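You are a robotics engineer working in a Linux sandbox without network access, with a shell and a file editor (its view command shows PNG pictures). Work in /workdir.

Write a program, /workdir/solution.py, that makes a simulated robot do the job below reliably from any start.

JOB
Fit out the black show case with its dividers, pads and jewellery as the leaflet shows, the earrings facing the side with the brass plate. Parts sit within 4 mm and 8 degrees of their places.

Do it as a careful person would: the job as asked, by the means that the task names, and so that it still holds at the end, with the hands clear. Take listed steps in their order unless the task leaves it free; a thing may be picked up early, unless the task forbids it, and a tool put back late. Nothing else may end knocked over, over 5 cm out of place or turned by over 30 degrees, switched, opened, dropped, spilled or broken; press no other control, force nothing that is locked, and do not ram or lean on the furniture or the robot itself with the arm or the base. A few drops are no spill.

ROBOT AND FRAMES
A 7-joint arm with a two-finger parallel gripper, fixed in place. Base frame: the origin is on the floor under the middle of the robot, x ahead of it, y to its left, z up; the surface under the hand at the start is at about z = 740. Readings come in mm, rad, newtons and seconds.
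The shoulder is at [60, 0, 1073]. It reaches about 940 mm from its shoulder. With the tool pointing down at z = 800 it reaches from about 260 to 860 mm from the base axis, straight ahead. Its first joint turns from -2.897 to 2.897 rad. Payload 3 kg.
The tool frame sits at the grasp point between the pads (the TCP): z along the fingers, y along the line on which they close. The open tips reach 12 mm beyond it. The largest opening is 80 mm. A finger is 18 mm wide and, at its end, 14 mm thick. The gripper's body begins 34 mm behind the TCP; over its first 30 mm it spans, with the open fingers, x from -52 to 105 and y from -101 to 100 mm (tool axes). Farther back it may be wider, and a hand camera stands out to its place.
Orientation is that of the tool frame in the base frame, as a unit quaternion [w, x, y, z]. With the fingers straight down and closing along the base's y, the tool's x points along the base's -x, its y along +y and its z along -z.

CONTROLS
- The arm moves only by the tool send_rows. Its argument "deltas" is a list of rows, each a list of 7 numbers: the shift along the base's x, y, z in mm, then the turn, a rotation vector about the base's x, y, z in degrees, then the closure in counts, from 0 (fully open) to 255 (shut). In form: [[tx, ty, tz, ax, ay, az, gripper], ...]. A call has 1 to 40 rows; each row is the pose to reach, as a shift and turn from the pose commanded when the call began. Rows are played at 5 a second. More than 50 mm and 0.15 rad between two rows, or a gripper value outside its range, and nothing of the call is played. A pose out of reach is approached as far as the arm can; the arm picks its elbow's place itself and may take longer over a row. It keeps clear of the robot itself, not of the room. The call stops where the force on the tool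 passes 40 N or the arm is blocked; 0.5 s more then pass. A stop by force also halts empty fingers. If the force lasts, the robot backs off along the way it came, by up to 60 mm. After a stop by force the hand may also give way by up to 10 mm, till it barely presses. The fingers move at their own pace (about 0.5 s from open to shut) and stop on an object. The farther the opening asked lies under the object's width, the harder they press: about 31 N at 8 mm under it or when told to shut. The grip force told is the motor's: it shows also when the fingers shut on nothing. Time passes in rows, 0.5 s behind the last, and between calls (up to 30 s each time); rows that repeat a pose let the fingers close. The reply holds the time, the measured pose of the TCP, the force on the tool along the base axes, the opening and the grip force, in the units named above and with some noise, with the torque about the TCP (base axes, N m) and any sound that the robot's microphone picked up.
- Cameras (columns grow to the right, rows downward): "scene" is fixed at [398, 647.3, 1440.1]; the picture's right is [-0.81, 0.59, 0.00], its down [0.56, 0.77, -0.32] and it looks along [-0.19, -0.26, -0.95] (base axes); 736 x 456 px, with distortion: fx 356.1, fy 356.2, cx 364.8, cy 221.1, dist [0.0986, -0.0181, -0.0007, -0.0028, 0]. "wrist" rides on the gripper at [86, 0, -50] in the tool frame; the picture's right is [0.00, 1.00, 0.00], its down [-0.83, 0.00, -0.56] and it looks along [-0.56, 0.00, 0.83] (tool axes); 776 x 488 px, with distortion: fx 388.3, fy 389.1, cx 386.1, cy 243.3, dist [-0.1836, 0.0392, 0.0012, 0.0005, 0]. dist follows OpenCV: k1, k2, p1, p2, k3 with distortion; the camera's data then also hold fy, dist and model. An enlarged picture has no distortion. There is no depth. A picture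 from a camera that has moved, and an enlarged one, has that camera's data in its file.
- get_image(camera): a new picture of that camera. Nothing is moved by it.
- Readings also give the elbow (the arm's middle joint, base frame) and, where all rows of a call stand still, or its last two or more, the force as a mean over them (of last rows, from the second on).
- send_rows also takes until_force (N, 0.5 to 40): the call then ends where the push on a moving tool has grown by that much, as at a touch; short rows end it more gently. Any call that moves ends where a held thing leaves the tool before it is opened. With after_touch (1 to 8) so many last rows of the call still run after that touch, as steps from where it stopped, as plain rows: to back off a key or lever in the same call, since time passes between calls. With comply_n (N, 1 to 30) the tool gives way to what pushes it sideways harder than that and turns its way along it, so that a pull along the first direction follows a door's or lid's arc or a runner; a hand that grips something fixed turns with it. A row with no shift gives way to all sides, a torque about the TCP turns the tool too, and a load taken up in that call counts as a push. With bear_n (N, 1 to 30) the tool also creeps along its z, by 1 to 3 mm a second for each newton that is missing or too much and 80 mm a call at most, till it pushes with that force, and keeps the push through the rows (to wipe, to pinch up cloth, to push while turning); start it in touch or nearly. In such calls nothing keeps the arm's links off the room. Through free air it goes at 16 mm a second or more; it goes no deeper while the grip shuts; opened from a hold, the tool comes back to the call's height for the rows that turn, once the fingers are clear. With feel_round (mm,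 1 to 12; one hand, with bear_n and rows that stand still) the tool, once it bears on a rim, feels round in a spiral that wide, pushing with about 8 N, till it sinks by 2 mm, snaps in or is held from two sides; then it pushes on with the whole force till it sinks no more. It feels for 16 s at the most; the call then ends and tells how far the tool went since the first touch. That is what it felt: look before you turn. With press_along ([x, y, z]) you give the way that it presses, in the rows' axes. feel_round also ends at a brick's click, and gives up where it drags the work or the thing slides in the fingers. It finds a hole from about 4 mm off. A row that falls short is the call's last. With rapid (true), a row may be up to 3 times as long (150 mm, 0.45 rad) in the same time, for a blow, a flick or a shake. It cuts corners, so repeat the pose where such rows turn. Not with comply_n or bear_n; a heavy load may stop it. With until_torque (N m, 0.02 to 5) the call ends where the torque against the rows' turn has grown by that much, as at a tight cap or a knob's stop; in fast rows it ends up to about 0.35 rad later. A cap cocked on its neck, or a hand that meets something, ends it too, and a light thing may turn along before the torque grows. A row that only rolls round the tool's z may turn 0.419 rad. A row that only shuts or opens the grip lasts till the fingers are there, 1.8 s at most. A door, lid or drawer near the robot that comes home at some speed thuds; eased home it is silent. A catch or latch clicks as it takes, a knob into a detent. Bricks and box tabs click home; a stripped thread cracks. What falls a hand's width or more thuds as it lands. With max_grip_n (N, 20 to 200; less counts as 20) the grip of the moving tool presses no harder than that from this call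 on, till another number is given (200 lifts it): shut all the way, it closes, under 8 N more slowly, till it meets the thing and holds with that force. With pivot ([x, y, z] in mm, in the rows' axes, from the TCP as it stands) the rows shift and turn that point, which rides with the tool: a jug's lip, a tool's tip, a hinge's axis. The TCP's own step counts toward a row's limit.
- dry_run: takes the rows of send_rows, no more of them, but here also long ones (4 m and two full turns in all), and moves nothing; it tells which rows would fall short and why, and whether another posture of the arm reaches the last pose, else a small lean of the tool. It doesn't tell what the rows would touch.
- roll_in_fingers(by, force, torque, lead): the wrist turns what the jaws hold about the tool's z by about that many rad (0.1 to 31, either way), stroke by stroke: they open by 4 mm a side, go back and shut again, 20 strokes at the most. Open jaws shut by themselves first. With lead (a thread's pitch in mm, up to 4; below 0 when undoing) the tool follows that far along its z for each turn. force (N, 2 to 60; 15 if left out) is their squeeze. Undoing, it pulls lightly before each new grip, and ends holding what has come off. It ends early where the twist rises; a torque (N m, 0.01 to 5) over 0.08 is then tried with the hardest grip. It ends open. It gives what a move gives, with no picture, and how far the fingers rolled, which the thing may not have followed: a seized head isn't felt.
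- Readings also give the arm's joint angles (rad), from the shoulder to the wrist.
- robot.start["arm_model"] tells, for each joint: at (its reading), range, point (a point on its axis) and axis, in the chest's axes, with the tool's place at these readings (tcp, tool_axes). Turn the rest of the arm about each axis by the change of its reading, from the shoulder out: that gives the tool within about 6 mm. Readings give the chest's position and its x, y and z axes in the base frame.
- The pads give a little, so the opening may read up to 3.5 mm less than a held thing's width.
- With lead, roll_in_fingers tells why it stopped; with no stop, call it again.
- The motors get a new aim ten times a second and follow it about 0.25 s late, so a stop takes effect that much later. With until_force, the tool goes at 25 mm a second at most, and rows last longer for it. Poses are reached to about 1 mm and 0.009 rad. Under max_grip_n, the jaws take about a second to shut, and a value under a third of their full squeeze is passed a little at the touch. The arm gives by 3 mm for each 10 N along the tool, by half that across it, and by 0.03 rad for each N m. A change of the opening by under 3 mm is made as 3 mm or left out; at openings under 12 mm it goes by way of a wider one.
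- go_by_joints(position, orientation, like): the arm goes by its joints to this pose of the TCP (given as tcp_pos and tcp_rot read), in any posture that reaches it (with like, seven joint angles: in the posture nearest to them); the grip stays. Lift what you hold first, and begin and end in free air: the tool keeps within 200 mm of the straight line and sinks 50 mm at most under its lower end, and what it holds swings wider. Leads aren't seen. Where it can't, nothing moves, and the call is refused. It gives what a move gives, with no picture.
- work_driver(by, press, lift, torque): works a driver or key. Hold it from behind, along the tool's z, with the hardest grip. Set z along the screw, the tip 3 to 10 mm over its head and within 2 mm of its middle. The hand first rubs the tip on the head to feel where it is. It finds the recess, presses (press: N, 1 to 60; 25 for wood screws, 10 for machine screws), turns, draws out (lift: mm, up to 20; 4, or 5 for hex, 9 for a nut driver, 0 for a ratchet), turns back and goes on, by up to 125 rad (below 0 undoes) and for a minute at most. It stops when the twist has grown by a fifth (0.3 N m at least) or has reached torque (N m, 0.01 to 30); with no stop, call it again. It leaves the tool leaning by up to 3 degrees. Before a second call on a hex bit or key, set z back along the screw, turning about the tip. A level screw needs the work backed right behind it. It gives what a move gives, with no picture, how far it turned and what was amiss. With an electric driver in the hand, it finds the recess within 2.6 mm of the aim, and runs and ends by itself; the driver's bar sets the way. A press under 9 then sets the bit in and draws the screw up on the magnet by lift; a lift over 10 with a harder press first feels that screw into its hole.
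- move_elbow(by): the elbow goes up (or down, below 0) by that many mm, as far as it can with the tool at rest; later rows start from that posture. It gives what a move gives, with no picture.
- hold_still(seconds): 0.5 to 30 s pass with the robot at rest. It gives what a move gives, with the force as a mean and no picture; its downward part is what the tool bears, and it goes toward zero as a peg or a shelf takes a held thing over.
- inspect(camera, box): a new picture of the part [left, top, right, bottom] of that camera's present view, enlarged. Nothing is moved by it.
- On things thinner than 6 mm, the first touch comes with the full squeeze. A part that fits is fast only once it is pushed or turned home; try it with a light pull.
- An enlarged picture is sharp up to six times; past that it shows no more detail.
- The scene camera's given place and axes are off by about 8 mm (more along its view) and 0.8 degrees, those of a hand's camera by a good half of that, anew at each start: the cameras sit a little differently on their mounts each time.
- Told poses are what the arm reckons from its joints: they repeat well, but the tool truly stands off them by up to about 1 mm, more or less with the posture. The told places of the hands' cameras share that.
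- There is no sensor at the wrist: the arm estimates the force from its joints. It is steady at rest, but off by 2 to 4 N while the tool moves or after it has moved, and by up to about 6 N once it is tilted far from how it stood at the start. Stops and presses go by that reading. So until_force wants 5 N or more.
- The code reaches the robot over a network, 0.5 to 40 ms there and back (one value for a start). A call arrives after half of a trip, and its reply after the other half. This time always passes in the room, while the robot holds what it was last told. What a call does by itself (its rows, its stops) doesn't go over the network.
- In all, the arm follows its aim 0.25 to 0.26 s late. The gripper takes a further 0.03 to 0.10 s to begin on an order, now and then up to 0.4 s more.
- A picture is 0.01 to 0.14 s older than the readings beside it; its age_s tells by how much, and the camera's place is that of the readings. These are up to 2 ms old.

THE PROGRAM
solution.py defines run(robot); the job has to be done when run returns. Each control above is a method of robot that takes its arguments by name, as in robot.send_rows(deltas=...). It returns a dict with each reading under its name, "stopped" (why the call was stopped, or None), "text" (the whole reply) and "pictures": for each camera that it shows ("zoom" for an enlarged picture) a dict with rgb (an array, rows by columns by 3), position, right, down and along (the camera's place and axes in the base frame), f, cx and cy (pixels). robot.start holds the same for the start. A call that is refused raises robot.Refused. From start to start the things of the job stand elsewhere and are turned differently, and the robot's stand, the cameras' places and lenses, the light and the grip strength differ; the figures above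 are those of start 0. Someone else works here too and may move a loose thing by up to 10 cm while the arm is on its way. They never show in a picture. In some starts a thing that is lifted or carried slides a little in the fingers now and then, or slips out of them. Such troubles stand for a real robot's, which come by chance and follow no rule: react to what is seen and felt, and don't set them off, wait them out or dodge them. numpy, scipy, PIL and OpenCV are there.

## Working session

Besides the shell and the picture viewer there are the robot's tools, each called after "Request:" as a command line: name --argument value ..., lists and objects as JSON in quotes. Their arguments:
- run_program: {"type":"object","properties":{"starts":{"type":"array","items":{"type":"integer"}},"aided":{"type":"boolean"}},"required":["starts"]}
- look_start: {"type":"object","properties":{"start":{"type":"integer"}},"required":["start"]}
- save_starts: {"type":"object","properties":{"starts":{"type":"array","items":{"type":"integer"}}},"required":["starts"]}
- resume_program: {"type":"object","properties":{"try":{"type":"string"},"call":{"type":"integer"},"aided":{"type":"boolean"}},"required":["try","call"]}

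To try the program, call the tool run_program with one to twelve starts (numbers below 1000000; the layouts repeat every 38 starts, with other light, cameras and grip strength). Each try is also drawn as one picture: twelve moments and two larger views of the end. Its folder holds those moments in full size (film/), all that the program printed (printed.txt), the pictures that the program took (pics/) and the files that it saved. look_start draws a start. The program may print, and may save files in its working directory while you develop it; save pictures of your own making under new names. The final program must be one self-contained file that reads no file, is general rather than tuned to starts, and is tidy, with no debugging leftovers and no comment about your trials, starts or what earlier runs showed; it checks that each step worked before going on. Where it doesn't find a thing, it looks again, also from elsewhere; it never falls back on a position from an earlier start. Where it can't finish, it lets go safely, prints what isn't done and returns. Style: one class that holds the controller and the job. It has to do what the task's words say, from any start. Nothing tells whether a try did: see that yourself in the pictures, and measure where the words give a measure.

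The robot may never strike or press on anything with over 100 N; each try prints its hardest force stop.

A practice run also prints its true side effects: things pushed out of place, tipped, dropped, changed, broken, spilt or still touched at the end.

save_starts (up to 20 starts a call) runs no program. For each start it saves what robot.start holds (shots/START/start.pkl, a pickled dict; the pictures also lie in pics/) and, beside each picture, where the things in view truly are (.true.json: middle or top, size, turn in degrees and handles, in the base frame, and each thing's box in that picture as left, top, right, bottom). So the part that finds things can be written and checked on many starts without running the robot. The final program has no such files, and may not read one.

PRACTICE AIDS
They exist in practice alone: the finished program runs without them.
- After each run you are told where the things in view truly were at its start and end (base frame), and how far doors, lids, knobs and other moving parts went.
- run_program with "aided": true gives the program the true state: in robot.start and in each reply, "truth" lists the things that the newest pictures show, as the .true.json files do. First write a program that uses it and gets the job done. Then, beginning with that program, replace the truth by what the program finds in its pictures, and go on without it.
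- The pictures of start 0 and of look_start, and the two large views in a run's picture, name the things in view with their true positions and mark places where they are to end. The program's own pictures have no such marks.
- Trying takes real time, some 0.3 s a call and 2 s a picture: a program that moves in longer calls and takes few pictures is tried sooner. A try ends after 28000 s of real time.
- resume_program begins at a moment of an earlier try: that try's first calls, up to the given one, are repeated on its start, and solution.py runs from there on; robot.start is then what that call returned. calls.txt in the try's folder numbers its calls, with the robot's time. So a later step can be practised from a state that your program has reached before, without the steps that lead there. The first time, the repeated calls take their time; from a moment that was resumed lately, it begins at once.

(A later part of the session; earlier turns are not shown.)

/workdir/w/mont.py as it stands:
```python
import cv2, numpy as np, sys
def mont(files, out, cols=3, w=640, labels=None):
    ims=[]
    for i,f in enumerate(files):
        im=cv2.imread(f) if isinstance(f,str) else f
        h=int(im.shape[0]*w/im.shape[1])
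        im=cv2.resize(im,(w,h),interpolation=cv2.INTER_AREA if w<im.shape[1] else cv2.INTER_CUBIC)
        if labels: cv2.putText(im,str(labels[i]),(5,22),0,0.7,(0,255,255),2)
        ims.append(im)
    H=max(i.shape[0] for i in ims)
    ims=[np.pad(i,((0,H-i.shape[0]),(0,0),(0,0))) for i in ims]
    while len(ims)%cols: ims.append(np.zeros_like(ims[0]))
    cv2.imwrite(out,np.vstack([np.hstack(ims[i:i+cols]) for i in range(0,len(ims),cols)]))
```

```bash
cd /workdir; cat src/a_geometry.py
```

```text
"""Fits out the black show case with dividers, pads and jewellery as its leaflet shows.

The parts are found with the hand camera, first by colour and outline and then by fitting the
edges of their shapes. A held part and its place are measured in one picture just before the
part goes in. Lengths are in mm and angles in rad; a pose is a 4 x 4 matrix.
"""
from contextlib import suppress
from heapq import heapify, heappop, heappush
from itertools import chain, product
from types import SimpleNamespace

import cv2
import numpy as np
from scipy.ndimage import gaussian_filter1d
from scipy.optimize import least_squares
from scipy.spatial.transform import Rotation

DEG = np.pi / 180
UP = np.array([0.0, 0.0, 1.0])
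TOOL_DOWN = np.diag([-1.0, 1.0, -1.0])


# ---------------------------------------------------------------- poses

def turn(vector):
    return Rotation.from_rotvec(vector).as_matrix()


def turn_vector(matrix):
    return Rotation.from_matrix(matrix[:3, :3]).as_rotvec()


def pose_of(position=(0, 0, 0), axes=np.eye(3)):
    pose = np.eye(4)
    pose[:3, :3], pose[:3, 3] = axes, position
    return pose


def flat(x, y, z, yaw=0.0):
    return pose_of((x, y, z), turn(UP * yaw))


def twist(six):
    return pose_of(six[:3], turn(six[3:6]))


def inverse(pose):
    return pose_of(-pose[:3, :3].T @ pose[:3, 3], pose[:3, :3].T)


def carry(pose, points):
    return np.asarray(points, float) @ pose[:3, :3].T + pose[:3, 3]


def shifted(pose, shift):
    return pose_of(pose[:3, 3] + shift, pose[:3, :3])


def heading(vector):
    return np.arctan2(vector[1], vector[0])


def wrapped(angle, period=2 * np.pi):
    return (angle + period / 2) % period - period / 2


def tilt_of(pose):
    return np.arccos(np.clip(pose[2, 2], -1, 1))


def levelled(pose):
    return flat(*pose[:3, 3], heading(pose[:3, 0]))


def unit(vectors):
    return vectors / (np.linalg.norm(vectors, axis=-1, keepdims=True) + 1e-12)


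def swing(start, end):
    """The rotation vector of the shortest turn from one direction to another."""
    axis = np.cross(start, end)
    return unit(axis) * np.arctan2(np.linalg.norm(axis), np.dot(start, end))


def backed_off(tool, distance):
    """A pose of the tool above this one, from which both jaws pass a thing alike."""
    return shifted(tool, distance * unit(UP - tool[:3, 1] * tool[2, 1]))


def tool_axes(yaw, lean=0.0):
    """Fingers down with the camera looking towards yaw; a lean swings the tips that way."""
    return turn(UP * yaw) @ turn([0, -lean, 0]) @ TOOL_DOWN


# ---------------------------------------------------------------- shapes
# A solid is a row [normal, offset] for each of its faces. An edge sample is a row of its
# point, its tangent and the normals of the two faces that meet there.

def box(low, high):
    return np.c_[np.vstack([np.eye(3), -np.eye(3)]), np.r_[high, -np.array(low, float)]]


def prism(radius, bottom, top):
    angles = np.arange(12) * np.pi / 6
    walls = np.c_[np.cos(angles), np.sin(angles), np.zeros(12), np.full(12, radius)]
    return np.vstack([walls, [0, 0, 1, top], [0, 0, -1, -bottom]])


def line(start, end, normal, other, spacing=4.0):
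    start, end = np.array(start, float), np.array(end, float)
    count = max(2, round(np.linalg.norm(end - start) / spacing))
    steps = (np.arange(count)[:, None] + 0.5) / count
    return np.c_[start + (end - start) * steps,
                 np.tile(np.r_[unit(end - start), normal, other], (count, 1))]


def box_edges(low, high, spacing=4.0, foot=True):
    corners, edges = np.array([low, high], float), []
    for along, first, second in product(range(3), (0, 1), (0, 1)):
        a, b = [axis for axis in range(3) if axis != along]
        if b == 2 and second == 0 and not foot:
            continue
        start, end = corners[0].copy(), corners[1].copy()
        start[a] = end[a] = corners[first, a]
        start[b] = end[b] = corners[second, b]
        trim = (end - start) * 0.08 if end[along] - start[along] < 12 else unit(end - start)
        edges.append(line(start + trim, end - trim, np.eye(3)[a] * (2 * first - 1),
                          np.eye(3)[b] * (2 * second - 1), spacing))
    return np.vstack(edges)


def rectangle(half_x, half_y, frame, spacing):
    """The edges of a rectangle that is drawn on the frame's plane."""
    corners = carry(frame, [(x * half_x, y * half_y, 0) for x, y in ((-1, -1), (1, -1), (1, 1), (-1, 1))])
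    return np.vstack([line(corners[k - 1], corners[k], frame[:3, 2], frame[:3, 2], spacing) for k in range(4)])


def circle(radius, z, normal, other, count=36):
    """Normals are given as (outward, upward)."""
    angles = np.arange(count) * 2 * np.pi / count
    out = np.c_[np.cos(angles), np.sin(angles), np.zeros(count)]
    return np.c_[out * radius + UP * z, np.cross(UP, out),
                 out * normal[0] + UP * normal[1], out * other[0] + UP * other[1]]


def cone_outline(cone, eye):
    """The two lines along which a cone (radius, z, radius, z) is seen to end."""
    r0, z0, r1, z1 = cone
    reach = (r0 + (r1 - r0) * (eye[2] - z0) / (z1 - z0)) / max(np.hypot(*eye[:2]), 1e-6)
    edges = [np.zeros((0, 12))]
    for side in (1, -1) if abs(reach) < 0.9 else ():
        angle = heading(eye) + side * np.arccos(reach)
        out = np.array([np.cos(angle), np.sin(angle), 0])
        edges.append(line(out * r0 + UP * z0, out * r1 + UP * z1, unit(eye), unit(eye), 2.5))
    return np.vstack(edges)


def shape(kind, half, height, solids, edges, cones=(), turns=1, outline=None, bore=0.0):
    """The origin is under the middle of the foot.

    turns counts the yaws that look alike (0 for a band); the outline is what shows from above.
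    """
    outline = rectangle(*half, flat(0, 0, height), 3) if outline is None else outline
    return SimpleNamespace(kind=kind, half=np.array(half, float), height=height, middle=UP * height / 2,
                           thin=half[1] < 3, solids=solids, edges=np.vstack(edges), cones=cones, turns=turns,
                           outline=outline, bore=bore)


def case_shape():
    (x, y), (a, b), top = CASE_OUTER, CASE_INNER, CASE_HEIGHT
    solids, edges = [box((-x, -y, 0), (x, y, CASE_FLOOR))], []
    slots = [(s * a, 0, (s, 0, 0)) for s in (1, -1)]
    slots += [(q * PITCH / 2, s * b, (0, s, 0)) for s, q in product((1, -1), repeat=2)]
    for s in (1, -1):
        solids += [box((min(s * a, s * x), -y, 0), (max(s * a, s * x), y, top)),
                   box((-x, min(s * b, s * y), 0), (x, max(s * b, s * y), top))]
        edges += [line((3 - x, s * y, top), (x - 3, s * y, top), UP, UP),
                  line((s * x, 3 - y, top), (s * x, y - 3, top), UP, UP)]
        for u, v in ((3 - a, -45), (-35, 35), (45, a - 3)):
            edges.append(line((u, s * b, top), (v, s * b, top), (0, -s, 0), (0, -s, 0)))
        for u, v in ((3 - b, -5), (5, b - 3)):
            edges.append(line((s * a, u, top), (s * a, v, top), (-s, 0, 0), (-s, 0, 0)))
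    for u, v, out in slots:
        mouth, out = np.array([u, v, top]), np.array(out, float)
        side = np.cross(UP, out)
        edges.append(line(mouth + 3.9 * out - side, mouth + 3.9 * out + side, UP, UP))
        edges += [line(mouth + s * side + out, mouth + s * side + 3 * out, UP, UP)
                  for s in (2.3, -2.3)]
    return shape("case", CASE_OUTER, top, solids, edges, turns=2)


def divider_shape(kind, half, notches):
    low, high = (-half, -2, 0), (half, 2, DIVIDER_HEIGHT)
    edges = box_edges(low, high, 3.0)
    for x in notches:
        edges = edges[np.abs(edges[:, 0] - x) > 4.5]
    ends = [line((s * half, -1.2, high[2]), (s * half, 1.2, high[2]), UP, (s, 0, 0), 0.4)
            for s in (1, -1)]
    return shape(kind, (half, 2), DIVIDER_HEIGHT, [box(low, high)], [edges, *ends], turns=2)


def pad_shape(kind, height, solids, edges, cones=(), turns=4):
    low, high = (-PAD_HALF, -PAD_HALF, 2.0), (PAD_HALF, PAD_HALF, PAD_TOP)
    return shape(kind, (PAD_HALF, PAD_HALF), height, [box(low, high), *solids],
                 [box_edges(low, high, 3.0), *edges], cones, turns,
                 rectangle(PAD_HALF, PAD_HALF, flat(0, 0, PAD_TOP), 3))


def cream_shape():
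    bars = [((-27, a, PAD_TOP), (27, b, 19)) for a, b in ((1.42, 9.95), (-9.95, -1.42))]
    return pad_shape("cream", 19, [box(*bar) for bar in bars],
                     [box_edges(*bar, 3.0, foot=False) for bar in bars], turns=2)


def band_shape(kind, inner, lip, outer, height):
    top = [circle(lip, height, (0, 1), (0, 1)), circle(inner, height, (0, 1), (0, 1))]
    foot = [circle(inner, 0, (-1, 0), (-1, 0))] + [circle(outer, 0, (1, 0), (1, 0))] * (lip == outer)
    return shape(kind, (outer, outer), height, [prism(outer, 0, height)], top + foot, turns=0,
                 outline=np.vstack(top), bore=inner)


def card_shape():
    """The earrings hang on the side of -y."""
    low, high = (-25, -1, 0), (25, 1, 64)
    ends = [line((s * 25, -0.6, z), (s * 25, 0.6, z), UP * (z - 1) / 63, (s, 0, 0), 0.3)
            for s, z in product((1, -1), (0, 64))]
    return shape("card", (25, 1), 64, [box(low, high)], [box_edges(low, high, 3.0), *ends])


def slab_shape(kind, half_x, half_y, height):
    low, high = (-half_x, -half_y, 0), (half_x, half_y, height)
    return shape(kind, (half_x, half_y), height, [box(low, high)], [box_edges(low, high, foot=False)], turns=2)


def card_holder_shape():
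    bars = [((-124.8, a, 0), (124.8, b, 14)) for a, b in ((1.5, 18), (-18, -1.5))]
    return shape("card holder", (124.8, 18), 14, [box(*bar) for bar in bars],
                 [box_edges(*bar) for bar in bars], turns=2)


def board_shape():
    cloth = rectangle(415.8, 165.8, flat(0, 0, BOARD_HEIGHT), 8)
    return shape("board", (420, 170), BOARD_HEIGHT, [box((-420, -170, 0), (420, 170, BOARD_HEIGHT))],
                 [cloth], turns=2, outline=cloth)


def leaflet_shape():
    sheet = pose_of((0, 0, 136), turn([60 * DEG, 0, 0]))
    wedge = np.vstack([box((-212, -80, 0), (212, 110, 268)), [*sheet[:3, 2], sheet[:3, 2] @ sheet[:3, 3]]])
    return shape("leaflet", (210, 80), 268, [wedge],
                 [rectangle(210, 150.5, sheet, 10), rectangle(49, 33.5, sheet @ flat(100.7, -104.5, 0), 5)])


CASE_OUTER, CASE_INNER, CASE_HEIGHT, CASE_FLOOR = (128.85, 88.85), (117.95, 77.95), 30.0, 6.0
PITCH, DIVIDER_HEIGHT, PAD_HALF, PAD_TOP = 80.0, 22.0, 37.33, 5.4
TABLE_Z, BOARD_HEIGHT = 740.0, 9.0

CASE = case_shape()
LONG = divider_shape("long", 121.35, (-PITCH / 2, PITCH / 2))
SHORT = divider_shape("short", 81.4, ())
NOTCHES = {"long": [(x, 0, z) for x, z in product((-40, 40), (15, 18))], "short": [(0, 0, 4), (0, 0, 7)]}
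CREAM = cream_shape()
BLUE = pad_shape("blue", 41.5, [prism(7.6, PAD_TOP, 31), prism(5.5, 31, 41.5)],
                 [circle(4.05, 41.5, (0, 1), (0, 1), 10)], [(7.6, 8, 7.6, 30), (7.25, 32, 4.4, 40.5)])
RED = pad_shape("red", 38.3, [prism(23.9, PAD_TOP, 33.2), prism(21, 33.2, 38.3)],
                [circle(23.9, 33.2, (0.7, 0.7), (1, 0)), circle(19.9, 38.3, (0, 1), (0, 1))],
                [(23.9, 8, 23.9, 32)])
RING = band_shape("ring", 8.8, 11.1, 11.1, 8.8)
BANGLE = band_shape("bangle", 25.3, 27.1, 29.3, 11.8)
CARD = card_shape()
DIVIDER_HOLDER = slab_shape("divider holder", 55, 47, 12)
CARD_HOLDER = card_holder_shape()
BOARD = board_shape()
LEAFLET = leaflet_shape()


def laid_flat(form):
    """The slab that a thin shape makes when it lies, and the shape's pose in the slab's axes."""
    slab = slab_shape("lying " + form.kind, form.half[0], form.height / 2, 2 * form.half[1])
    return slab, pose_of((0, -form.height / 2, form.half[1]), turn([-np.pi / 2, 0, 0]))


def upended(form):
    return pose_of(form.height * UP, turn([np.pi, 0, 0]))


def alike(form, pose, other):
    """The pose that shows the shape as this one does and is turned most like the other."""
    yaw = heading((inverse(pose) @ other)[:3, 0])
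    pitch = 2 * np.pi / (form.turns or 3600)
    return pose @ flat(0, 0, 0, round(yaw / pitch) * pitch)


def placed(solid, pose, grow=0.0):
    normals = solid[:, :3] @ pose[:3, :3].T
    return np.c_[normals, solid[:, 3] + normals @ pose[:3, 3] + grow]


def joined(form, others):
    """A shape together with the tops of others, each given with its pose in the first one's axes."""
    edges, solids = [form.edges], list(form.solids)
    for other, pose in others:
        turned = (other.edges.reshape(-1, 4, 3) @ pose[:3, :3].T).reshape(-1, 12)
        turned[:, :3] += pose[:3, 3]
        edges.append(turned[other.edges[:, 2] == other.height])
        solids += [placed(solid, pose) for solid in other.solids]
    return shape(form.kind, form.half, form.height, solids, edges)


def gap(points, solids):
    """How far the points stay outside of all the solids; below zero where one is inside."""
    return min(((points @ s[:, :3].T - s[:, 3]).max(1).min() for s in solids), default=np.inf)


def floor_under(points, solids):
    """The height at which points that come straight down first meet one of the solids."""
    heights = [-np.inf]
    for solid in solids:
        roof = solid[solid[:, 2] > 0.1]
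        tops = ((roof[:, 3] - points[:, :2] @ roof[:, :2].T) / roof[:, 2]).min(1)
        heights += list(tops[(np.c_[points[:, :2], tops - 0.1] @ solid[:, :3].T <= solid[:, 3]).all(1)])
    return max(heights)


def hidden(eye, points, solids):
    """Which points have one of the solids between them and the eye."""
    rays, covered = points - eye, np.zeros(len(points), bool)
    for solid in solids:
        rate = rays @ solid[:, :3].T + 1e-9
        at = (solid[:, 3] - solid[:, :3] @ eye) / rate
        enter = np.where(rate < 0, at, 0).max(1)
        covered |= (enter < np.where(rate > 0, at, 1).min(1)) & (enter < 1)
    return covered


# ---------------------------------------------------------------- the hand, in the tool's axes

def finger_boxes(opening):
    boxes = []
    for x, thick, back, front in ((9, 14.5, -9, 12), (10, 22, -22, -9), (12, 30, -36, -22)):
        near, far = opening / 2, opening / 2 + thick
        boxes += [((-x, near, back), (x, far, front)), ((-x, -far, back), (x, -near, front))]
    return boxes


def skin(low, high, spacing):
    """Points all over the outside of a box."""
    grid = np.meshgrid(*[np.linspace(a, b, int((b - a) / spacing) + 2) for a, b in zip(low, high)])
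    points = np.stack(grid, -1).reshape(-1, 3)
    return points[((points == low) | (points == high)).any(1)]


HAND_BODY = np.vstack([skin((-52, -101, -110), (52, 101, -34), 12),
                       skin((52, -45, -110), (105, 45, -34), 12),
                       skin((-70, -70, -280), (70, 70, -110), 35)])
SCOOPED = 66 * DEG
LEANS = np.array([0, 8, -8, 16, -16, 24, -24, 32, -32, 40, -40]) * DEG


def finger_points(opening):
    return np.vstack([skin(low, high, 3.5 if high[2] > 0 else 6) for low, high in finger_boxes(opening)])


def grips(yaws, width, tips, offsets=(0,), stiffness=1.0, drop=0.0, slack=0.0, skews=(0,), cost=0.0, frame=np.eye(4)):
    """Ways to hold a shape: poses of the tool in its axes, with the fingertips down to a height.

    With a skew the jaws come down askew and turn the thing as they shut. For a shape that
    doesn't stand on its foot, frame is the level floor under it.
    """
    found = []
    for yaw, offset, lean, skew in product(yaws, offsets, LEANS, np.array(skews) * DEG):
        axes = tool_axes(yaw * DEG, lean)
        touch = carry(flat(0, 0, 0, yaw * DEG), (-offset, 0, tips + 4 * np.cos(lean) + 9 * abs(np.sin(lean))))
        pose = pose_of(touch - 8 * axes[:, 2], axes)
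        found.append(SimpleNamespace(pose=frame @ pose, approach=frame @ flat(0, 0, 0, skew) @ pose, width=width,
                                     span=(width + 18 * abs(np.sin(skew))) / np.cos(skew) + slack, drop=drop,
                                     cost=cost + stiffness * (lean / (16 * DEG)) ** 2 + drop / 3 + 30 * abs(skew)))
    return found


# Dividers are held off their middle, so that the camera sees their near end. Round the ends of
# a cream pad's bars the fingers don't fit into its cell, so it is let go a little above its seat.
ALL_ROUND = range(0, 360, 15)
GRIPS = {
    "long": grips((0, 180), 4, 10, (52,), 3) + grips((0, 180), 4, 12, (25, 52, 80, 102), 3, cost=6),
    "short": grips((0, 180), 4, 10, (15,), 3) + grips((0, 180), 4, 12, (-15, 15, 40, 62), 3, cost=6),
    "cream": grips((0, 180), 19.9, 7.5, skews=(0, 20, -20)) + grips((90, 270), 54, 11, drop=14),
    "blue": grips(ALL_ROUND, 15.2, 13),
    "red": grips(ALL_ROUND, 47.8, 20),
    "bangle": grips(ALL_ROUND, 57, 4, stiffness=3) + grips(ALL_ROUND, 57, 7, stiffness=3, cost=8),
    "ring": grips(ALL_ROUND, 22.2, 1.8, stiffness=3) + grips(ALL_ROUND, 22.2, 4, stiffness=3, cost=8),
    "card": grips((0, 180), 2, 55, slack=8),
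    "card holder": grips((0, 180), 36, 3, range(-105, 106, 15)),
    "fallen divider": [grip for tips, offset in product((1, 2.2), range(-60, 61, 20))
                       for grip in grips((0, 180), DIVIDER_HEIGHT, tips, (offset,), 3,
                                         cost=4 * tips + abs(offset) / 30, frame=inverse(laid_flat(LONG)[1]))],
    "earrings": grips((0, 180), 32, 1.8, stiffness=3, frame=inverse(laid_flat(CARD)[1]) @ flat(0, 3.5, 0)),
}


def steering(start, goal, axis):
    """Level poses that turn on the spot, run straight along their x or y axis and turn again."""
    shift = (goal - start)[:3, 3] * (1, 1, 0)
    first = wrapped(heading(shift) - heading(start[:3, axis]), np.pi)
    last = wrapped(heading(goal[:3, 0]) - heading(start[:3, 0]) - first)
    keys = np.array([(0, 0), (0, first), (1, first), (1, first + last)])
    paces = np.array([np.linalg.norm(shift) / 10, 1 / 0.1])
    return [start] + [shifted(start @ flat(0, 0, 0, yaw), k * shift) for a, b in zip(keys, keys[1:])
                      for k, yaw in np.linspace(a, b, int(np.abs(b - a) @ paces) + 2)[1:]]


def scooping(card, side):
    """Poses of the open hand in which one jaw goes under the top end of a lying card and tips it up.

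    Also returns the card's pose at the end; side tells which jaw it is.
    """
    out = unit(card[:3, 2] * (1, 1, 0))
    hinge, foot = np.cross(UP, out), carry(card, (0, 0, CARD.height)) - UP - CARD.height * out

    def tool(angle, slid, depth=4.5):
        tilt = np.interp(angle, (0, 0.07, 0.2, 0.5, SCOOPED), np.array([28, 43, 50, 50, 24]) * DEG)
        axes = turn(hinge * tilt) @ tool_axes(heading(out) + side * np.pi / 2)
        edge = foot - slid * out + turn(-hinge * angle) @ out * CARD.height
        return pose_of(edge + axes @ (0, side * 39.5, depth - 12), axes)

    angles = np.r_[np.linspace(0, 0.07, 5), np.linspace(0.07, 0.3, 6)[1:], np.linspace(0.3, SCOOPED, 12)[1:]]
    path = [tool(0, slid) for slid in (-7, -4, -1, 2)] + [tool(a, 4 + 14 * min(a / 0.3, 1)) for a in angles]
    risen = pose_of(foot - 18 * out, turn(hinge * (np.pi / 2 - SCOOPED)) @ levelled(card)[:3, :3])
    return path + [tool(SCOOPED, 18, depth) for depth in (7.5, 10.5)], risen


# ---------------------------------------------------------------- the leaflet's steps

def step(form, colour, x, y, z, mouth, yaw=0.0, drop=0.0, play=0.35, sag=0.0):
    """A part's seat in the case's axes; the brass plate is at -y.

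    The part meets what guides it mouth above its seat, and is let go drop above it. In the
    fingers it may hang lower by sag without that showing.
    """
    return SimpleNamespace(form=form, colour=colour, seat=flat(x, y, CASE_FLOOR + z, yaw),
                           mouth=mouth, drop=drop, play=play, sag=sag)


RIM = CASE_HEIGHT - CASE_FLOOR
STEPS = (
    step(LONG, "pale wood", 0, 0, 0, RIM, play=0.27),
    *[step(SHORT, "pale wood", x, 0, 0, RIM, 90 * DEG, play=0.27) for x in (-40, 40)],
    *[step(CREAM, "cream", x, 40, 0, RIM) for x in (-80, 0, 80)],
    step(BLUE, "blue", -80, -40, 0, RIM),
    step(RED, "red", 0, -40, 0, RIM),
    step(BLUE, "blue", 80, -40, 0, RIM),
    step(BANGLE, "silver", 0, -40, PAD_TOP, RED.height - PAD_TOP, drop=14.5, play=0.7),
    step(RING, "gold", -80, -40, PAD_TOP, BLUE.height - PAD_TOP, drop=2, play=0.4),
    step(BANGLE, "gold", 0, -40, PAD_TOP + 12, RED.height - PAD_TOP - 12, drop=2.5, play=0.7),
    step(RING, "silver", 80, -40, PAD_TOP, BLUE.height - PAD_TOP, drop=2, play=0.4),
    *[step(CARD, colour, x, 40, 7, CREAM.height - 7, play=0.25, sag=5)
      for colour, x in (("black", 0), ("teal", 80), ("pink", -80))],
)

# Where the camera is aimed to see the whole board, given from the case as the robot sees it.
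SURVEY = ((0, -100), (290, -100), (-290, -100))
WIDER_SURVEY = ((420, 30), (140, -190), (-140, -190), (-420, 30), (0, 20))
```

```bash
cd /workdir; cat w/show.py; cat w/lib.py; python w/show.py 031_start251 3,4,5,38,39,40,87,88,89 3 520
```

```text
import sys; sys.path.insert(0,'/workdir/w')
from lib import *
L=Log(sys.argv[1]); ns=[int(x) for x in sys.argv[2].split(',')]; cols=int(sys.argv[3]) if len(sys.argv)>3 else 2; w=int(sys.argv[4]) if len(sys.argv)>4 else 776
mont([L.show(n,1) for n in ns],'/workdir/w/m.png',cols,w,ns)
import pickle,sys,numpy as np
_src=''.join(open('/workdir/src/'+f).read() for f in sorted(__import__('os').listdir('/workdir/src')) if f.endswith('.py'))
exec(compile(_src,'/workdir/w/_all.py','exec'),globals())
open('/workdir/w/_all.py','w').write(_src)
sys.path.insert(0,'/workdir/w')
from mont import mont
np.set_printoptions(precision=2,suppress=True,linewidth=170)
def load(path):
    d=pickle.load(open(path,'rb'))
    for v in d['views'].values(): v.image=v.image.astype(np.float32)/255; v.places={}; v.field=edge_field(v.image,.8)
    return d
def bgr(view): return np.ascontiguousarray((view.image[...,::-1]*255).clip(0,255).astype(np.uint8))
def draw(view,items,scale=2,blockers=(),up=True,crop=None):
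    im=cv2.resize(bgr(view),None,fx=scale,fy=scale,interpolation=cv2.INTER_CUBIC)
    allp=[]
    for it in items:
        form,pose=it[:2]; col=it[2] if len(it)>2 else (0,255,0)
        e=visible_edges(view,form,pose,blockers)
        if not len(e): continue
        px=(project(view,carry(inverse(view.camera)@pose,e[:,:3]))+.5)*scale-.5; allp.append(px)
        for p in px: cv2.circle(im,(int(round(p[0]*16)),int(round(p[1]*16))),14,col,-1,cv2.LINE_AA,4)
    if crop and allp:
        a=np.vstack(allp); c=(a.min(0)+a.max(0))/2; h=max((a.max(0)-a.min(0)).max()/2+crop*scale,20)
        im=cv2.getRectSubPix(im,(int(2*h),int(2*h)),(float(c[0]),float(c[1])))
    return np.ascontiguousarray(im[::-1,::-1]) if up else im
def loadc(s):
    import glob
    p=sorted(glob.glob(f'/workdir/runs/01[01]_start{s}/data.pkl'))[-1]
    d=load(p); m,cs=pickle.load(open(p.replace('data','cal'),'rb'))
    for v in d['views'].values(): v.camera=v.tool@m
    if np.cos(heading(cs[:3,1])-heading(cs[:3,3]))<0: cs=cs@flat(0,0,0,np.pi)
    d['cal']=m; d['case']=cs
    return d
SETS=(13,17,38,41,42,44,49,54,60,62,64,70)
class FakeRobot:
    class Refused(Exception): pass
    def __init__(s): s.start=pickle.load(open('/workdir/shots/0/start.pkl','rb'))
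    def dry_run(s,**k): return {'text':'every row is in reach'}
def fitter(d):
    f=ShowCaseFitter(FakeRobot()); f.mount=d['cal']; f.case.pose=d['case']; f.table_z=d['case'][2,3]-9; f.facing=heading(d['case'][:3,1]); return f
def compare(f,T):
    o=''
    for it in f.things:
        if it.pose is None: o+=' MISSING:'+it.name; continue
        c=carry(it.pose,(0,0,it.form.height/2)); key={'long':'long','short':'short','cream':'cream','blue':'blue','red':'red '}.get(it.form.kind,it.form.kind)
        ts=[t for t in T if key in t['name'].replace('earring','') and (it.form.turns in(2,4) or it.colour in t['name'])]
        if not ts or it in f.things[:5]: continue
        t=min(ts,key=lambda t:np.linalg.norm(c-t['centre'])); e=c-t['centre']+[0,0,.7]
        dy=(heading(it.pose[:3,0])/DEG-t['yaw']); m=360/it.form.turns if it.form.turns else 1e-9; dy=(dy+m/2)%m-m/2
        dt=tilt_of(it.pose)/DEG-t['tilt']
        if np.linalg.norm(e)>1.8 or abs(dy)>1.5 or abs(dt)>2.5: o+=' [%s %s y%.1f t%.0f/%d]'%(it.name,e.round(1),dy,tilt_of(it.pose)/DEG,t['tilt'])
    return o
def ortho(view,frame,half,step):
    u,v=np.meshgrid(*[np.arange(-h,h+step/2,step) for h in half])
    c=sample(view.image,project(view,carry(inverse(view.camera)@frame,np.stack([u,v,0*u],-1))),cv2.INTER_CUBIC)
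    return np.ascontiguousarray((c[::-1,:,::-1]*255).clip(0,255).astype(np.uint8))
def grid(im,half,step,every=10):
    for t in range(-int(half[0])//every*every,int(half[0])+1,every):
        x=int((t+half[0])/step); cv2.line(im,(x,0),(x,8 if t%50 else 20),(0,255,255)); cv2.line(im,(x,im.shape[0]-(8 if t%50 else 20)),(x,im.shape[0]),(0,255,255))
    for t in range(-int(half[1])//every*every,int(half[1])+1,every):
        y=int((half[1]-t)/step); cv2.line(im,(0,y),(8 if t%50 else 20,y),(0,255,255)); cv2.line(im,(im.shape[1]-(8 if t%50 else 20),y),(im.shape[1],y),(0,255,255))
    return im
FORMS={f.kind:f for f in (CASE,LONG,SHORT,CREAM,BLUE,RED,RING,BANGLE,CARD,DIVIDER_HOLDER,CARD_HOLDER,BOARD,LEAFLET)}
class Log:
    def __init__(s,run):
        s.d=pickle.load(open(f'/workdir/runs/{run}/log.pkl','rb')); s.c={}
        s.gain=s.d['views'][-1]['state'].get('gain')
        if s.gain is None:
            s.gain=np.ones(3,np.float32); b=[v for v,k,p,su in s.d['fits'] if k=='board']
            if b:
                f=s.fitter(b[0][-1]+1); vs=[s.view(n) for n in b[0]]
                for v in vs: v.camera=v.tool@f.mount
                for it in f.things[1:]: it.pose=None
                f.balance_colours([],vs); s.gain=f.gain; s.c={}
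    def view(s,n):
        if n not in s.c:
            r=s.d['views'][n]; im=cv2.imdecode(r['jpg'],1)[...,::-1].astype(np.float32)/255*s.gain
            s.c[n]=SimpleNamespace(image=im,field=edge_field(im,.8),places={},n=n,**{k:r[k] for k in ('tool','camera','focal','centre','dist','fingers')})
        return s.c[n]
    def fits(s,n): return [(FORMS[k],p,su) for vs,k,p,su in s.d['fits'] if vs[-1]==n]
    def fitter(s,n):
        f=ShowCaseFitter(FakeRobot()); d=s.d['views'][n]['state']
        f.mount,f.told_mount,f.aim,f.grip,f.table_z,f.middle,f.facing,f.hold,f.holder_home=[d[k] for k in 'mount told aim grip table_z middle facing hold home'.split()]
        for x,(p,q) in zip(f.things,d['poses']): x.pose,x.seat=p,q
        for x,(p,q) in zip(f.things,d.get('astray',[])): x.astray,x.last=p,q
        f.held=None if d['held'] is None else f.things[d['held']]; f.tool=s.d['views'][n]['tool']; f.dev=lambda *a:None; f.gripped=d.get('gripped')
        return f
    def show(s,n,scale=1,crop=None,kinds=None):
        cols=[(0,255,0),(0,0,255),(255,255,0),(255,0,255)]
        F=[f for f in s.fits(n) if kinds is None or f[0].kind in kinds]
        return draw(s.view(n),[(f,p,cols[i%4]) for i,(f,p,su) in enumerate(F)],scale,crop=crop)
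```

View /workdir/w/m.png

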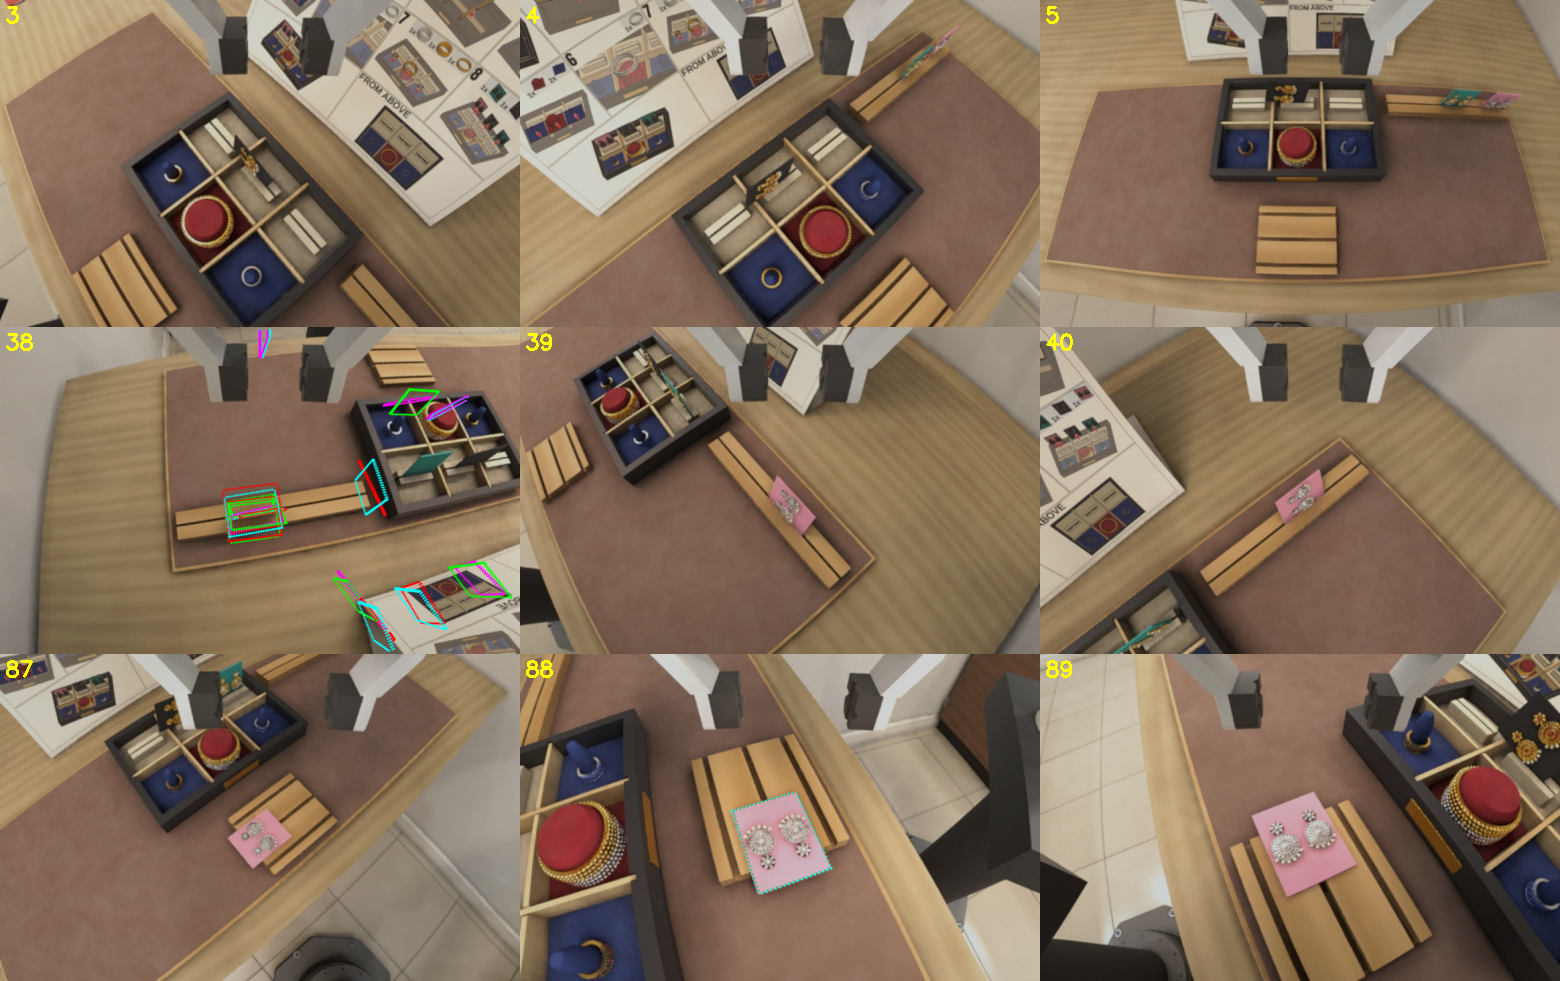

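```bash
cd /workdir; cat src/d_find.py
```

```text
    # ------------------------------------------------------------ finding things

    def set_case(self, pose):
        self.case.pose = flat(*pose[:2, 3], self.table_z + BOARD_HEIGHT, heading(pose[:3, 0]))
        for part in self.parts:
            if part.seat is not None:
                part.pose = self.case.pose @ part.seat

    def sweep_for_case(self):
        """Looks along the table until the case shows clearly."""
        first, best = np.clip(self.facing, -0.2, 0.8), (None, 0.0)
        for side in first + np.array([0, -0.8, 0.8, -1.6, 1.6]):
            target = turn(UP * side) @ (560, 0, TABLE_Z + 30)
            view = self.view_of(target, 470, [side], (25, 32, 40))
            if view is not None:
                best = max(best, find_case(view), key=lambda fit: fit[1])
                if best[1] > 0.75:
                    break
        return levelled(best[0]) if best[1] > 0.55 else None

    def measure_case(self):
        """Finds the case and the camera's true place on the hand. Returns the pictures it took."""
        case = self.sweep_for_case()
        if case is None:
            return None
        outward = heading(case[:3, 3] - self.shoulder)
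        skew = wrapped(heading(case[:3, 0]) - outward, np.pi / 2)
        self.facing, self.middle = outward + (skew if abs(skew) < 25 * DEG else 0), case[:3, 3]
        # Until it is found, the leaflet is taken to stand close behind the case.
        self.leaflet.pose = flat(*case[:2, 3], TABLE_Z, self.facing - np.pi / 2) @ flat(0, 225, 0)
        near = [self.view_of(carry(case, (0, 0, CASE_HEIGHT)), 250, self.facing + np.array(yaws) * DEG, slants)
                for yaws, slants in (((-90, -75, -60), (25, 34)), ((0,), (48, 54, 60)),
                                     ((90, 75), (25, 34)), ((170, 150, 130), (15, 5, 0)))]
        near, overhead = [view for view in near if view is not None], self.survey(SURVEY)
        if len(near) < 2 or len(overhead) < 2:
            return None
        sightings = [find_case(view, [case])[0] for view in (*near, overhead[0])]
        mount, case, support = calibrate(near + overhead, sightings, self.told_mount)
        if support < 0.7:
            return None
        self.mount, self.case.pose, self.table_z = mount, case, case[2, 3] - BOARD_HEIGHT
        for view in near + overhead:
            view.camera = view.tool @ mount
        self.balance_colours(near, overhead)
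        return near, overhead

    def balance_colours(self, near, overhead):
        """Takes the light's cast out of the pictures, going by the cloth round the case."""
        around = [(x, y, 0) for x, y in product(range(-400, 401, 10), range(-200, 201, 10))]
        colours = colours_at(overhead, carry(self.case.pose, around), self.solids())
        match = tint(colours, "cloth")
        gain = np.float32(CLOTH / np.median(colours[match >= match.max() / 2], 0))
        self.gain = self.gain * gain
        for view in near + overhead:
            view.image = view.image * gain

    def find_plate(self, views):
        """Turns the case's axes so that the brass plate is at -y."""
        plate = np.array([(x, -CASE_OUTER[1] - 0.6, z) for x, z in product(range(-20, 21, 4), (12, 15, 18))])
        sides = [self.case.pose, self.case.pose @ flat(0, 0, 0, np.pi)]
        for more in (None, *sides):
            if more is not None:
                yaws = heading(more[:3, 1]) + np.array([0, 25, -25, 50, -50]) * DEG
                view = self.view_of(carry(more, (0, -CASE_OUTER[1], 24)), 150, yaws, (45, 35, 25, 15))
                views = [] if view is None else [view]
            for side in sides:
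                facing = [view for view in views if unit(carry(inverse(side), view.camera[:3, 3]) - plate[0])[1] < -0.2]
                colours = colours_at(facing, carry(side, plate), self.solids())
                if len(colours) > 10 and np.median(tint(colours, "brass")) > 0.5:
                    self.case.pose = side
                    return True
        return False

    def survey(self, places):
        """Pictures from above these places, given from where the case first stood."""
        frame = flat(*self.middle, self.facing - np.pi / 2)
        views = [self.view_of(carry(frame, (x, y, 0)), 400, [self.facing], range(22, 60, 4), self.things)
                 for x, y in places]
        return [view for view in views if view is not None]

    def spot(self, views):
        """Seeks all the missing things in the pictures, the large ones first and strays last."""
        finders = {"board": self.find_board, "leaflet": self.find_leaflet, "long": self.find_divider,
                   "short": self.find_divider, "card": self.find_card}
        missing = [item for item in self.things if item.pose is None and item is not self.held]
        for item in sorted(missing, key=lambda item: (item.astray, {"bangle": 1, "ring": 2}.get(item.form.kind, 0))):
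            if views and (item is self.board or self.board.pose is not None):
                item.pose = finders.get(item.form.kind, self.find_loose)(item, views)
                if item.astray and item.form.thin:
                    item.pose = self.find_loose(item, views)

    def blockers(self, item):
        return self.solids([item, self.board], 0.3)

    def find_board(self, item, views):
        places = [place for view in views
                  for place in search(view, BOARD, self.table_z, item.colour, 1, self.blockers(item))]
        pose, support = best_fit(views, BOARD, [pose for _, pose in places], (8, 8, 0.3, 0.001, 0.001, 0.02),
                                 (8, 4, 2), self.blockers(item), draws=500)
        return alike(BOARD, pose, flat(0, 0, 0, self.facing - np.pi / 2)) if support > 0.42 else None

    def find_leaflet(self, item, views):
        pose = self.board.pose @ flat(0, BOARD.half[1] + 140, 0)
        for spread, reaches in (((90, 50, 0.5, 0.001, 0.001, 0.3), (32, 16, 8, 4, 2)),
                                ((20, 12, 1, 0.005, 0.001, 0.05), (12, 8, 4, 2))):
            pose, support = best_fit(views, LEAFLET, [pose], spread, reaches, self.blockers(item), draws=4000)
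        return pose if support > 0.45 else None

    def find_divider(self, item, views):
        if self.divider_holder.pose is None:
            return None
        slots = [self.divider_holder.pose @ flat(0, y, 5) for y in (-35, 0, 35)]
        slots = [slot for slot in slots if self.is_free(item, slot)]
        if not slots:
            return None
        pose, support = best_fit(views, item.form, slots, (15, 3, 1, 0.02, 0.003, 0.03), (6, 4, 2),
                                 self.blockers(item), draws=800)
        return pose if support > 0.45 and self.coloured(item, pose, views) else None

    def find_card(self, item, views):
        if self.card_holder.pose is None:
            return None
        head = np.array([(x, 0, z) for x, z in product(range(-22, 23, 4), (52, 56, 60))])
        upright = alike(CARD_HOLDER, self.card_holder.pose, self.board.pose) @ flat(0, 0, 4)
        starts = [upright @ pose_of((x, 0, 0), turn([lean, 0, 0]))
                  for x, lean in product(range(-110, 111, 4), (0.09, -0.09))]
        start = max(starts, key=lambda pose: tint(colours_at(views, carry(pose, head)), item.colour).sum())
        pose, support = best_fit(views, CARD, [start], (4, 1, 1, 0.08, 0.01, 0.02), (6, 4, 2), self.blockers(item))
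        if support < 0.4 or not self.coloured(item, pose, views):
            return None
        # Earrings on the side in view hide much of the card's own colour.
        body = colours_at(views, carry(pose, head * (0.8, 1, 2) - 82 * UP), self.blockers(item))
        bare = len(body) > 10 and tint(body, item.colour).mean() > 0.85
        front_in_view = carry(inverse(pose), views[0].camera[:3, 3])[1] < 0
        return pose @ flat(0, 0, 0, np.pi if bare == front_in_view else 0)

    def find_loose(self, item, views):
        """Tries the most likely places of a thing on the board or near it; a stray may lie higher up."""
        ways = [(item.form, np.eye(4), BOARD_HEIGHT)]
        if item.astray:
            form, within = laid_flat(item.form) if item.form.thin else ways[0][:2]
            ways += [(form, within, BOARD_HEIGHT + floor) for floor in (0, 14, 30)[not item.form.thin:]]
        colour, tried, best = item.colour if item.form.turns else None, [], (None, 0.35)
        places = [] if item.pose is None else [(np.inf, item.pose)]
        for view, (form, within, floor) in product(views, ways):
            key = form.kind, colour, floor
            if key not in view.places:
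                view.places[key] = search(view, form, self.table_z + floor, colour, 6, self.blockers(item))
            places += [(score, pose @ within) for score, pose in view.places[key]]
        for _, pose in sorted(places, key=lambda place: -place[0]):
            middle = carry(pose, item.form.middle)
            if (len(tried) < 5 + 7 * item.astray and best[1] < (0.85 if item.form.thin else 0.6)
                    and self.beyond_board(middle) < 160 and self.is_free(item, pose)
                    and all(np.linalg.norm(middle - other) > 10 for other in tried)):
                doubt = 15 if item.form is CARD_HOLDER else 8 if item.astray else 5
                tried.append(middle)
                pose, support = max((self.settle(item, pose @ flat(0, 0, 0, yaw), views, doubt)
                                     for yaw in ((0, np.pi / 2) if item.form is CREAM else (0,))), key=lambda fit: fit[1])
                if support > best[1] and self.is_free(item, pose) and self.coloured(item, pose, views):
                    best = pose, support
        return best[0]

    def beyond_board(self, point):
        return (np.abs(carry(inverse(self.board.pose), point)[:2]) - BOARD.half).max()

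    def is_free(self, item, pose):
        """Whether a thing could be there: beside the others or, if it is a stray, on top of them."""
        middle = carry(pose, item.form.middle)
        others = [other for other in (self.case, self.leaflet, self.card_holder, *self.parts)
                  if other is not item and other.pose is not None]
        if item.astray:
            return gap(middle[None], self.solids([item, self.board])) > -1 and all(
                np.linalg.norm(middle - carry(other.pose, other.form.middle)) > 8
                for other in others if other.form is item.form)
        return all((np.abs(carry(inverse(other.pose), middle) - other.form.middle)
                    > (*other.form.half + 3, other.form.height / 2 + 30)).any() for other in others)

    def coloured(self, item, pose, views):
        """Whether the pictures show the thing's own colour there."""
        form = item.form
        if form is CARD:
            points = np.array([(x, 0, z) for x, z in product(range(-20, 21, 4), (53, 59))])
        elif form.turns:
            lying = form.thin and tilt_of(pose) > 30 * DEG
            points = form.outline[:, :3] * (*np.maximum(1 - 5 / form.half, 0), 0.5 if lying else 1)
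        else:
            rim, bore = np.split(form.outline[:, :3], 2)
            points = np.vstack([(rim + bore) / 2, bore - 3 * UP])
        colours = colours_at(views, carry(pose, points), self.blockers(item))
        if len(colours) < 5:
            return False
        if form.turns:
            return tint(colours, item.colour).mean() > 0.3
        return item.colour == max(("gold", "silver"), key=lambda metal: tint(colours, metal).mean())

    def resting(self, item, pose):
        """The ways a thing may lie near a pose: on the board, on the table, aslant on the step between
        the two or, if it is a stray, on top of something."""
        form, board = item.form, self.board.pose
        middle, yaw = carry(pose, form.middle), heading(pose[:3, 0])
        local = carry(inverse(board), middle)[:2]
        axis = (np.abs(local) - BOARD.half).argmax()
        beyond, outward = abs(local[axis]) - BOARD.half[axis], board[:3, axis] * np.sign(local[axis])
        radius = np.abs(outward @ turn(UP * yaw))[:2] @ form.half if form.turns else form.half[0]
        ways = [(BOARD_HEIGHT, 0.0)] * int(beyond < 8) + [(0.0, 0.0)] * int(beyond > radius - 8)
        if -8 < beyond < radius + 10:
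            ways += [(BOARD_HEIGHT / k, np.arcsin(BOARD_HEIGHT / (k * radius))) for k in (1.25, 1.7)]
        if item.astray:
            under = floor_under(carry(pose, 0.8 * form.outline[:, :3]), self.solids([item, self.board]))
            ways += [(under - self.table_z, 0.0)] * int(under > self.table_z)
        poses = []
        for height, slope in ways:
            axes = turn(np.cross(UP, outward) * slope) @ turn(UP * yaw)
            poses.append(pose_of((*(middle - axes @ form.middle)[:2], self.table_z + height), axes))
        return poses

    def lying(self, item, pose):
        """The pose near this one in which a divider or card lies flat on what is under its middle."""
        form, side = item.form, np.sign(pose[2, 1])
        axes, middle = turn(swing(pose[:3, 1], side * UP)) @ pose[:3, :3], carry(pose, form.middle)
        core = carry(pose, form.middle + 0.5 * (form.edges[:, :3] - form.middle))
        floor = max(self.table_z, floor_under(core, self.solids([item])))
        earrings = 3 * (form is CARD and side > 0)
        return pose_of((*middle[:2], floor + earrings + form.half[1]) - axes @ form.middle, axes)

    def settle(self, item, pose, views, doubt):
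        """Fits a thing that lies within about doubt of a pose; the plainer way to lie is preferred."""
        form, blockers, fits = item.form, self.blockers(item), []

        def attempt(start, spread, draws, favour):
            fit, support = best_fit(views, form, [start], spread, (8, 4, 2), blockers, draws=draws)
            shown, whole = (sum(len(visible_edges(view, form, fit, solids)) for view in views)
                            for solids in (blockers, ()))
            fits.append((fit, support * min(1, shown / (0.4 * whole + 1)) + favour))

        if item.astray:
            levers = np.maximum(np.roll((*form.half, form.height / 2), 1), np.roll((*form.half, form.height / 2), 2))
            sways = np.minimum(1.5 * doubt / levers, 0.45) * (1, 1, 1 if form.turns else 1e-3)
            attempt(pose, (doubt, doubt, doubt, *sways), int(2500 * doubt), -0.05)
            pose = fits[0][0] if fits[0][1] > 0.45 else pose
        if form.thin:
            attempt(pose, (doubt, doubt / 2, 1, 0.05, 0.005, doubt / 2 / form.half[0]), 2000, 0.0)
        if form.thin and abs(pose[2, 1]) > 0.9:
            attempt(self.lying(item, pose), (doubt, 1.5 if form is CARD else 0.5, doubt, 0.004, 0.08, 0.004), 3000, 0.03)
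        for start in [] if form.thin else self.resting(item, pose):
            spin, sway = min(doubt, 4) / form.half.max() if form.turns else 1e-3, 0.3 * tilt_of(start)
            if sway < 0.004:
                attempt(start, (doubt, doubt, 0.5, 0.004, 0.004, spin), 1000, 0.03)
            else:
                attempt(start, (doubt, doubt, 2, sway, sway, spin), 3000, 0.0)
        return max(fits, key=lambda fit: fit[1])

    def take_stock(self):
        """Finds the loose things anew; what doesn't show stays where it was thought to be."""
        views = self.survey(SURVEY)
        loose = [item for item in self.things[3:] if item.seat is None and item is not self.held]
        former = [item.pose for item in loose]
        for item in loose:
            item.pose = None
        self.spot(views)
        for item, pose in zip(loose, former):
            if item.pose is None and pose is not None and self.is_free(item, pose):
                item.pose = pose

    def look_round(self, point):
        """Seeks what is missing in pictures of a point from three sides."""
        target = (*point[:2], self.table_z + 20)
        views = [self.view_of(target, 330, self.facing + np.array(yaws) * DEG, slants, self.things)
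                 for yaws, slants in (((170, 140), (20, 10, 0)), ((50, 70, 30, 90), range(22, 60, 6)),
                                      ((-40, -20, -60), range(22, 60, 6)))]
        self.spot([view for view in views[::-1] if view is not None])

    def lose(self, item):
        """Forgets where a thing is; if a divider or card has gone from its holder, that is in doubt too."""
        if item.pose is not None:
            item.last = carry(item.pose, item.form.middle)
        for holder, forms in ((self.divider_holder, (LONG, SHORT)), (self.card_holder, (CARD,))):
            if item is holder or not item.astray and any(item.form is form for form in forms):
                for other in self.things:
                    if other is holder or other.seat is None and any(other.form is form for form in forms):
                        other.pose = None
        item.pose, item.seat, item.astray = None, None, item is not self.card_holder

    def close_view(self, item, side=0.0):
        """A picture of a thing from near by; dividers and cards are seen from their sides."""
        form = item.form
        yaws = self.facing + np.array([0, -30, 30, -60, 60, 90]) * DEG
        slants = (46, 54, 62, 38, 30) if form.thin and tilt_of(item.pose) < 45 * DEG else (30, 38, 46, 54, 62, 20, 10)
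        if form.thin:
            skew = wrapped(heading(item.pose[:3, 0]) + np.pi / 2 - self.facing, np.pi)
            yaws = self.facing + skew + np.array([0, -25, 25, 180, -50, 50]) * DEG
        return self.view_of(carry(item.pose, form.middle), 150 + 1.1 * form.half.max(), yaws + side, slants,
                            [item] if item.seat is None and not item.astray else self.things)

    def refit(self, item, views, doubt):
        """Measures a thing anew and tells whether it is still about where it was."""
        pose, support = self.settle(item, item.pose, views, doubt)
        if support < 0.45 or not self.coloured(item, pose, views[:1]):
            return False
        item.pose = pose
        return True

    def right_way_up(self, item, views):
        """Turns a divider's pose over if the pictures show its notches on the other side."""
        def contrast(pose):
            sights = [[colours_at([view], carry(pose, np.add([point], (x, 0, 0)))) for x in (0, -7, 7)]
                      for view, point in product(views, NOTCHES[item.form.kind])]
            return sum(np.linalg.norm(notch - (left + right) / 2) for notch, left, right in sights
                       if len(notch) and len(left) and len(right)) * (2 + pose[2, 2])

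        item.pose = max(item.pose, item.pose @ upended(item.form), key=contrast)

    def right_way_round(self, item, views):
        """Turns a card's pose the way its earrings show; one on its face has toppled towards the robot."""
        def hues(view, pose, y, heights):
            points = carry(pose, list(product((-12.5, 12.5), [y], heights)))
            return np.diff(np.log(colours_at([view], points, self.blockers(item)) + 0.02))

        def likelihood(pose):
            score = 8 * (pose[2, 2] > 0.7) - 0.4 * pose[:3, 2] @ self.board.pose[:3, 1]
            for view in views:
                front = -np.sign(carry(inverse(pose), view.camera[:3, 3])[1])
                own, marks = hues(view, pose, 0, (6, 9, 56, 59)), hues(view, pose, -2.5 * front, (27, 35, 45, 48))
                if len(own):
                    score += front * np.sum((np.linalg.norm(marks - np.median(own, 0), axis=1) > 0.15) - 0.3)
            return score

        item.pose = max((pose @ flat(0, 0, 0, yaw) for pose in (item.pose, item.pose @ upended(CARD))
                         for yaw in (0, np.pi)), key=likelihood)

    def examine(self, item):
        """Measures a thing from near by, a stray from both sides, and returns the pictures.

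        If it has gone, it is sought where it last was, then all over the board, then round the board.
        """
        for search_for_it in (lambda: None, lambda: item.last is None or self.look_round(item.last),
                              self.take_stock, lambda: self.spot(self.survey(WIDER_SURVEY)), self.take_stock):
            search_for_it()
            if item.pose is not None:
                views = [self.close_view(item, side) for side in (135 * DEG, 0)[not item.astray:]]
                views = [view for view in views[::-1] if view is not None]
                if not views:
                    self.retreat()
                elif self.refit(item, views, 7 if item.astray else 4):
                    if item.astray and item.form.thin:
                        (self.right_way_round if item.form is CARD else self.right_way_up)(item, views)
                    return views
            self.lose(item)
        return None

    def held_solids(self, view):
        return [placed(solid, view.tool @ self.hold, 1.0) for solid in self.held.form.solids] if self.held else []

    def refit_case(self, view):
        """Measures the case, with the dividers that are in it, and returns its pose as this view shows it."""
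        dividers = [part for part in self.parts if part.seat is not None and part.form.height == DIVIDER_HEIGHT]
        form = joined(CASE, [(part.form, part.seat) for part in dividers])
        blockers = self.solids([self.case, self.board, *dividers], 0.3) + self.held_solids(view)
        (pose, support), moved = (
            best_fit([view], form, [self.case.pose], (doubt, doubt, 0.3, 0.002, 0.002, doubt / 150),
                     (4 + doubt, 4, 2), blockers, draws=400 * doubt) for doubt in (1, 4))
        if moved[1] > support + 0.05:
            pose, support = moved
        if support < 0.55:
            return None
        self.set_case(pose)
        return pose

    def seek_case(self):
        """Finds the case again after it has been moved."""
        for shift in (0, -150, 150):
            target = carry(self.case.pose, (shift, 0, CASE_HEIGHT))
            view = self.view_of(target, 400, [self.facing], range(22, 60, 4), self.things)
            if view is not None:
                pose, support = find_case(view, [self.case.pose], self.held_solids(view))
                if support > 0.5:
                    self.set_case(alike(CASE, pose, self.case.pose))
                    return self.refit_case(view) is not None
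        return False
```

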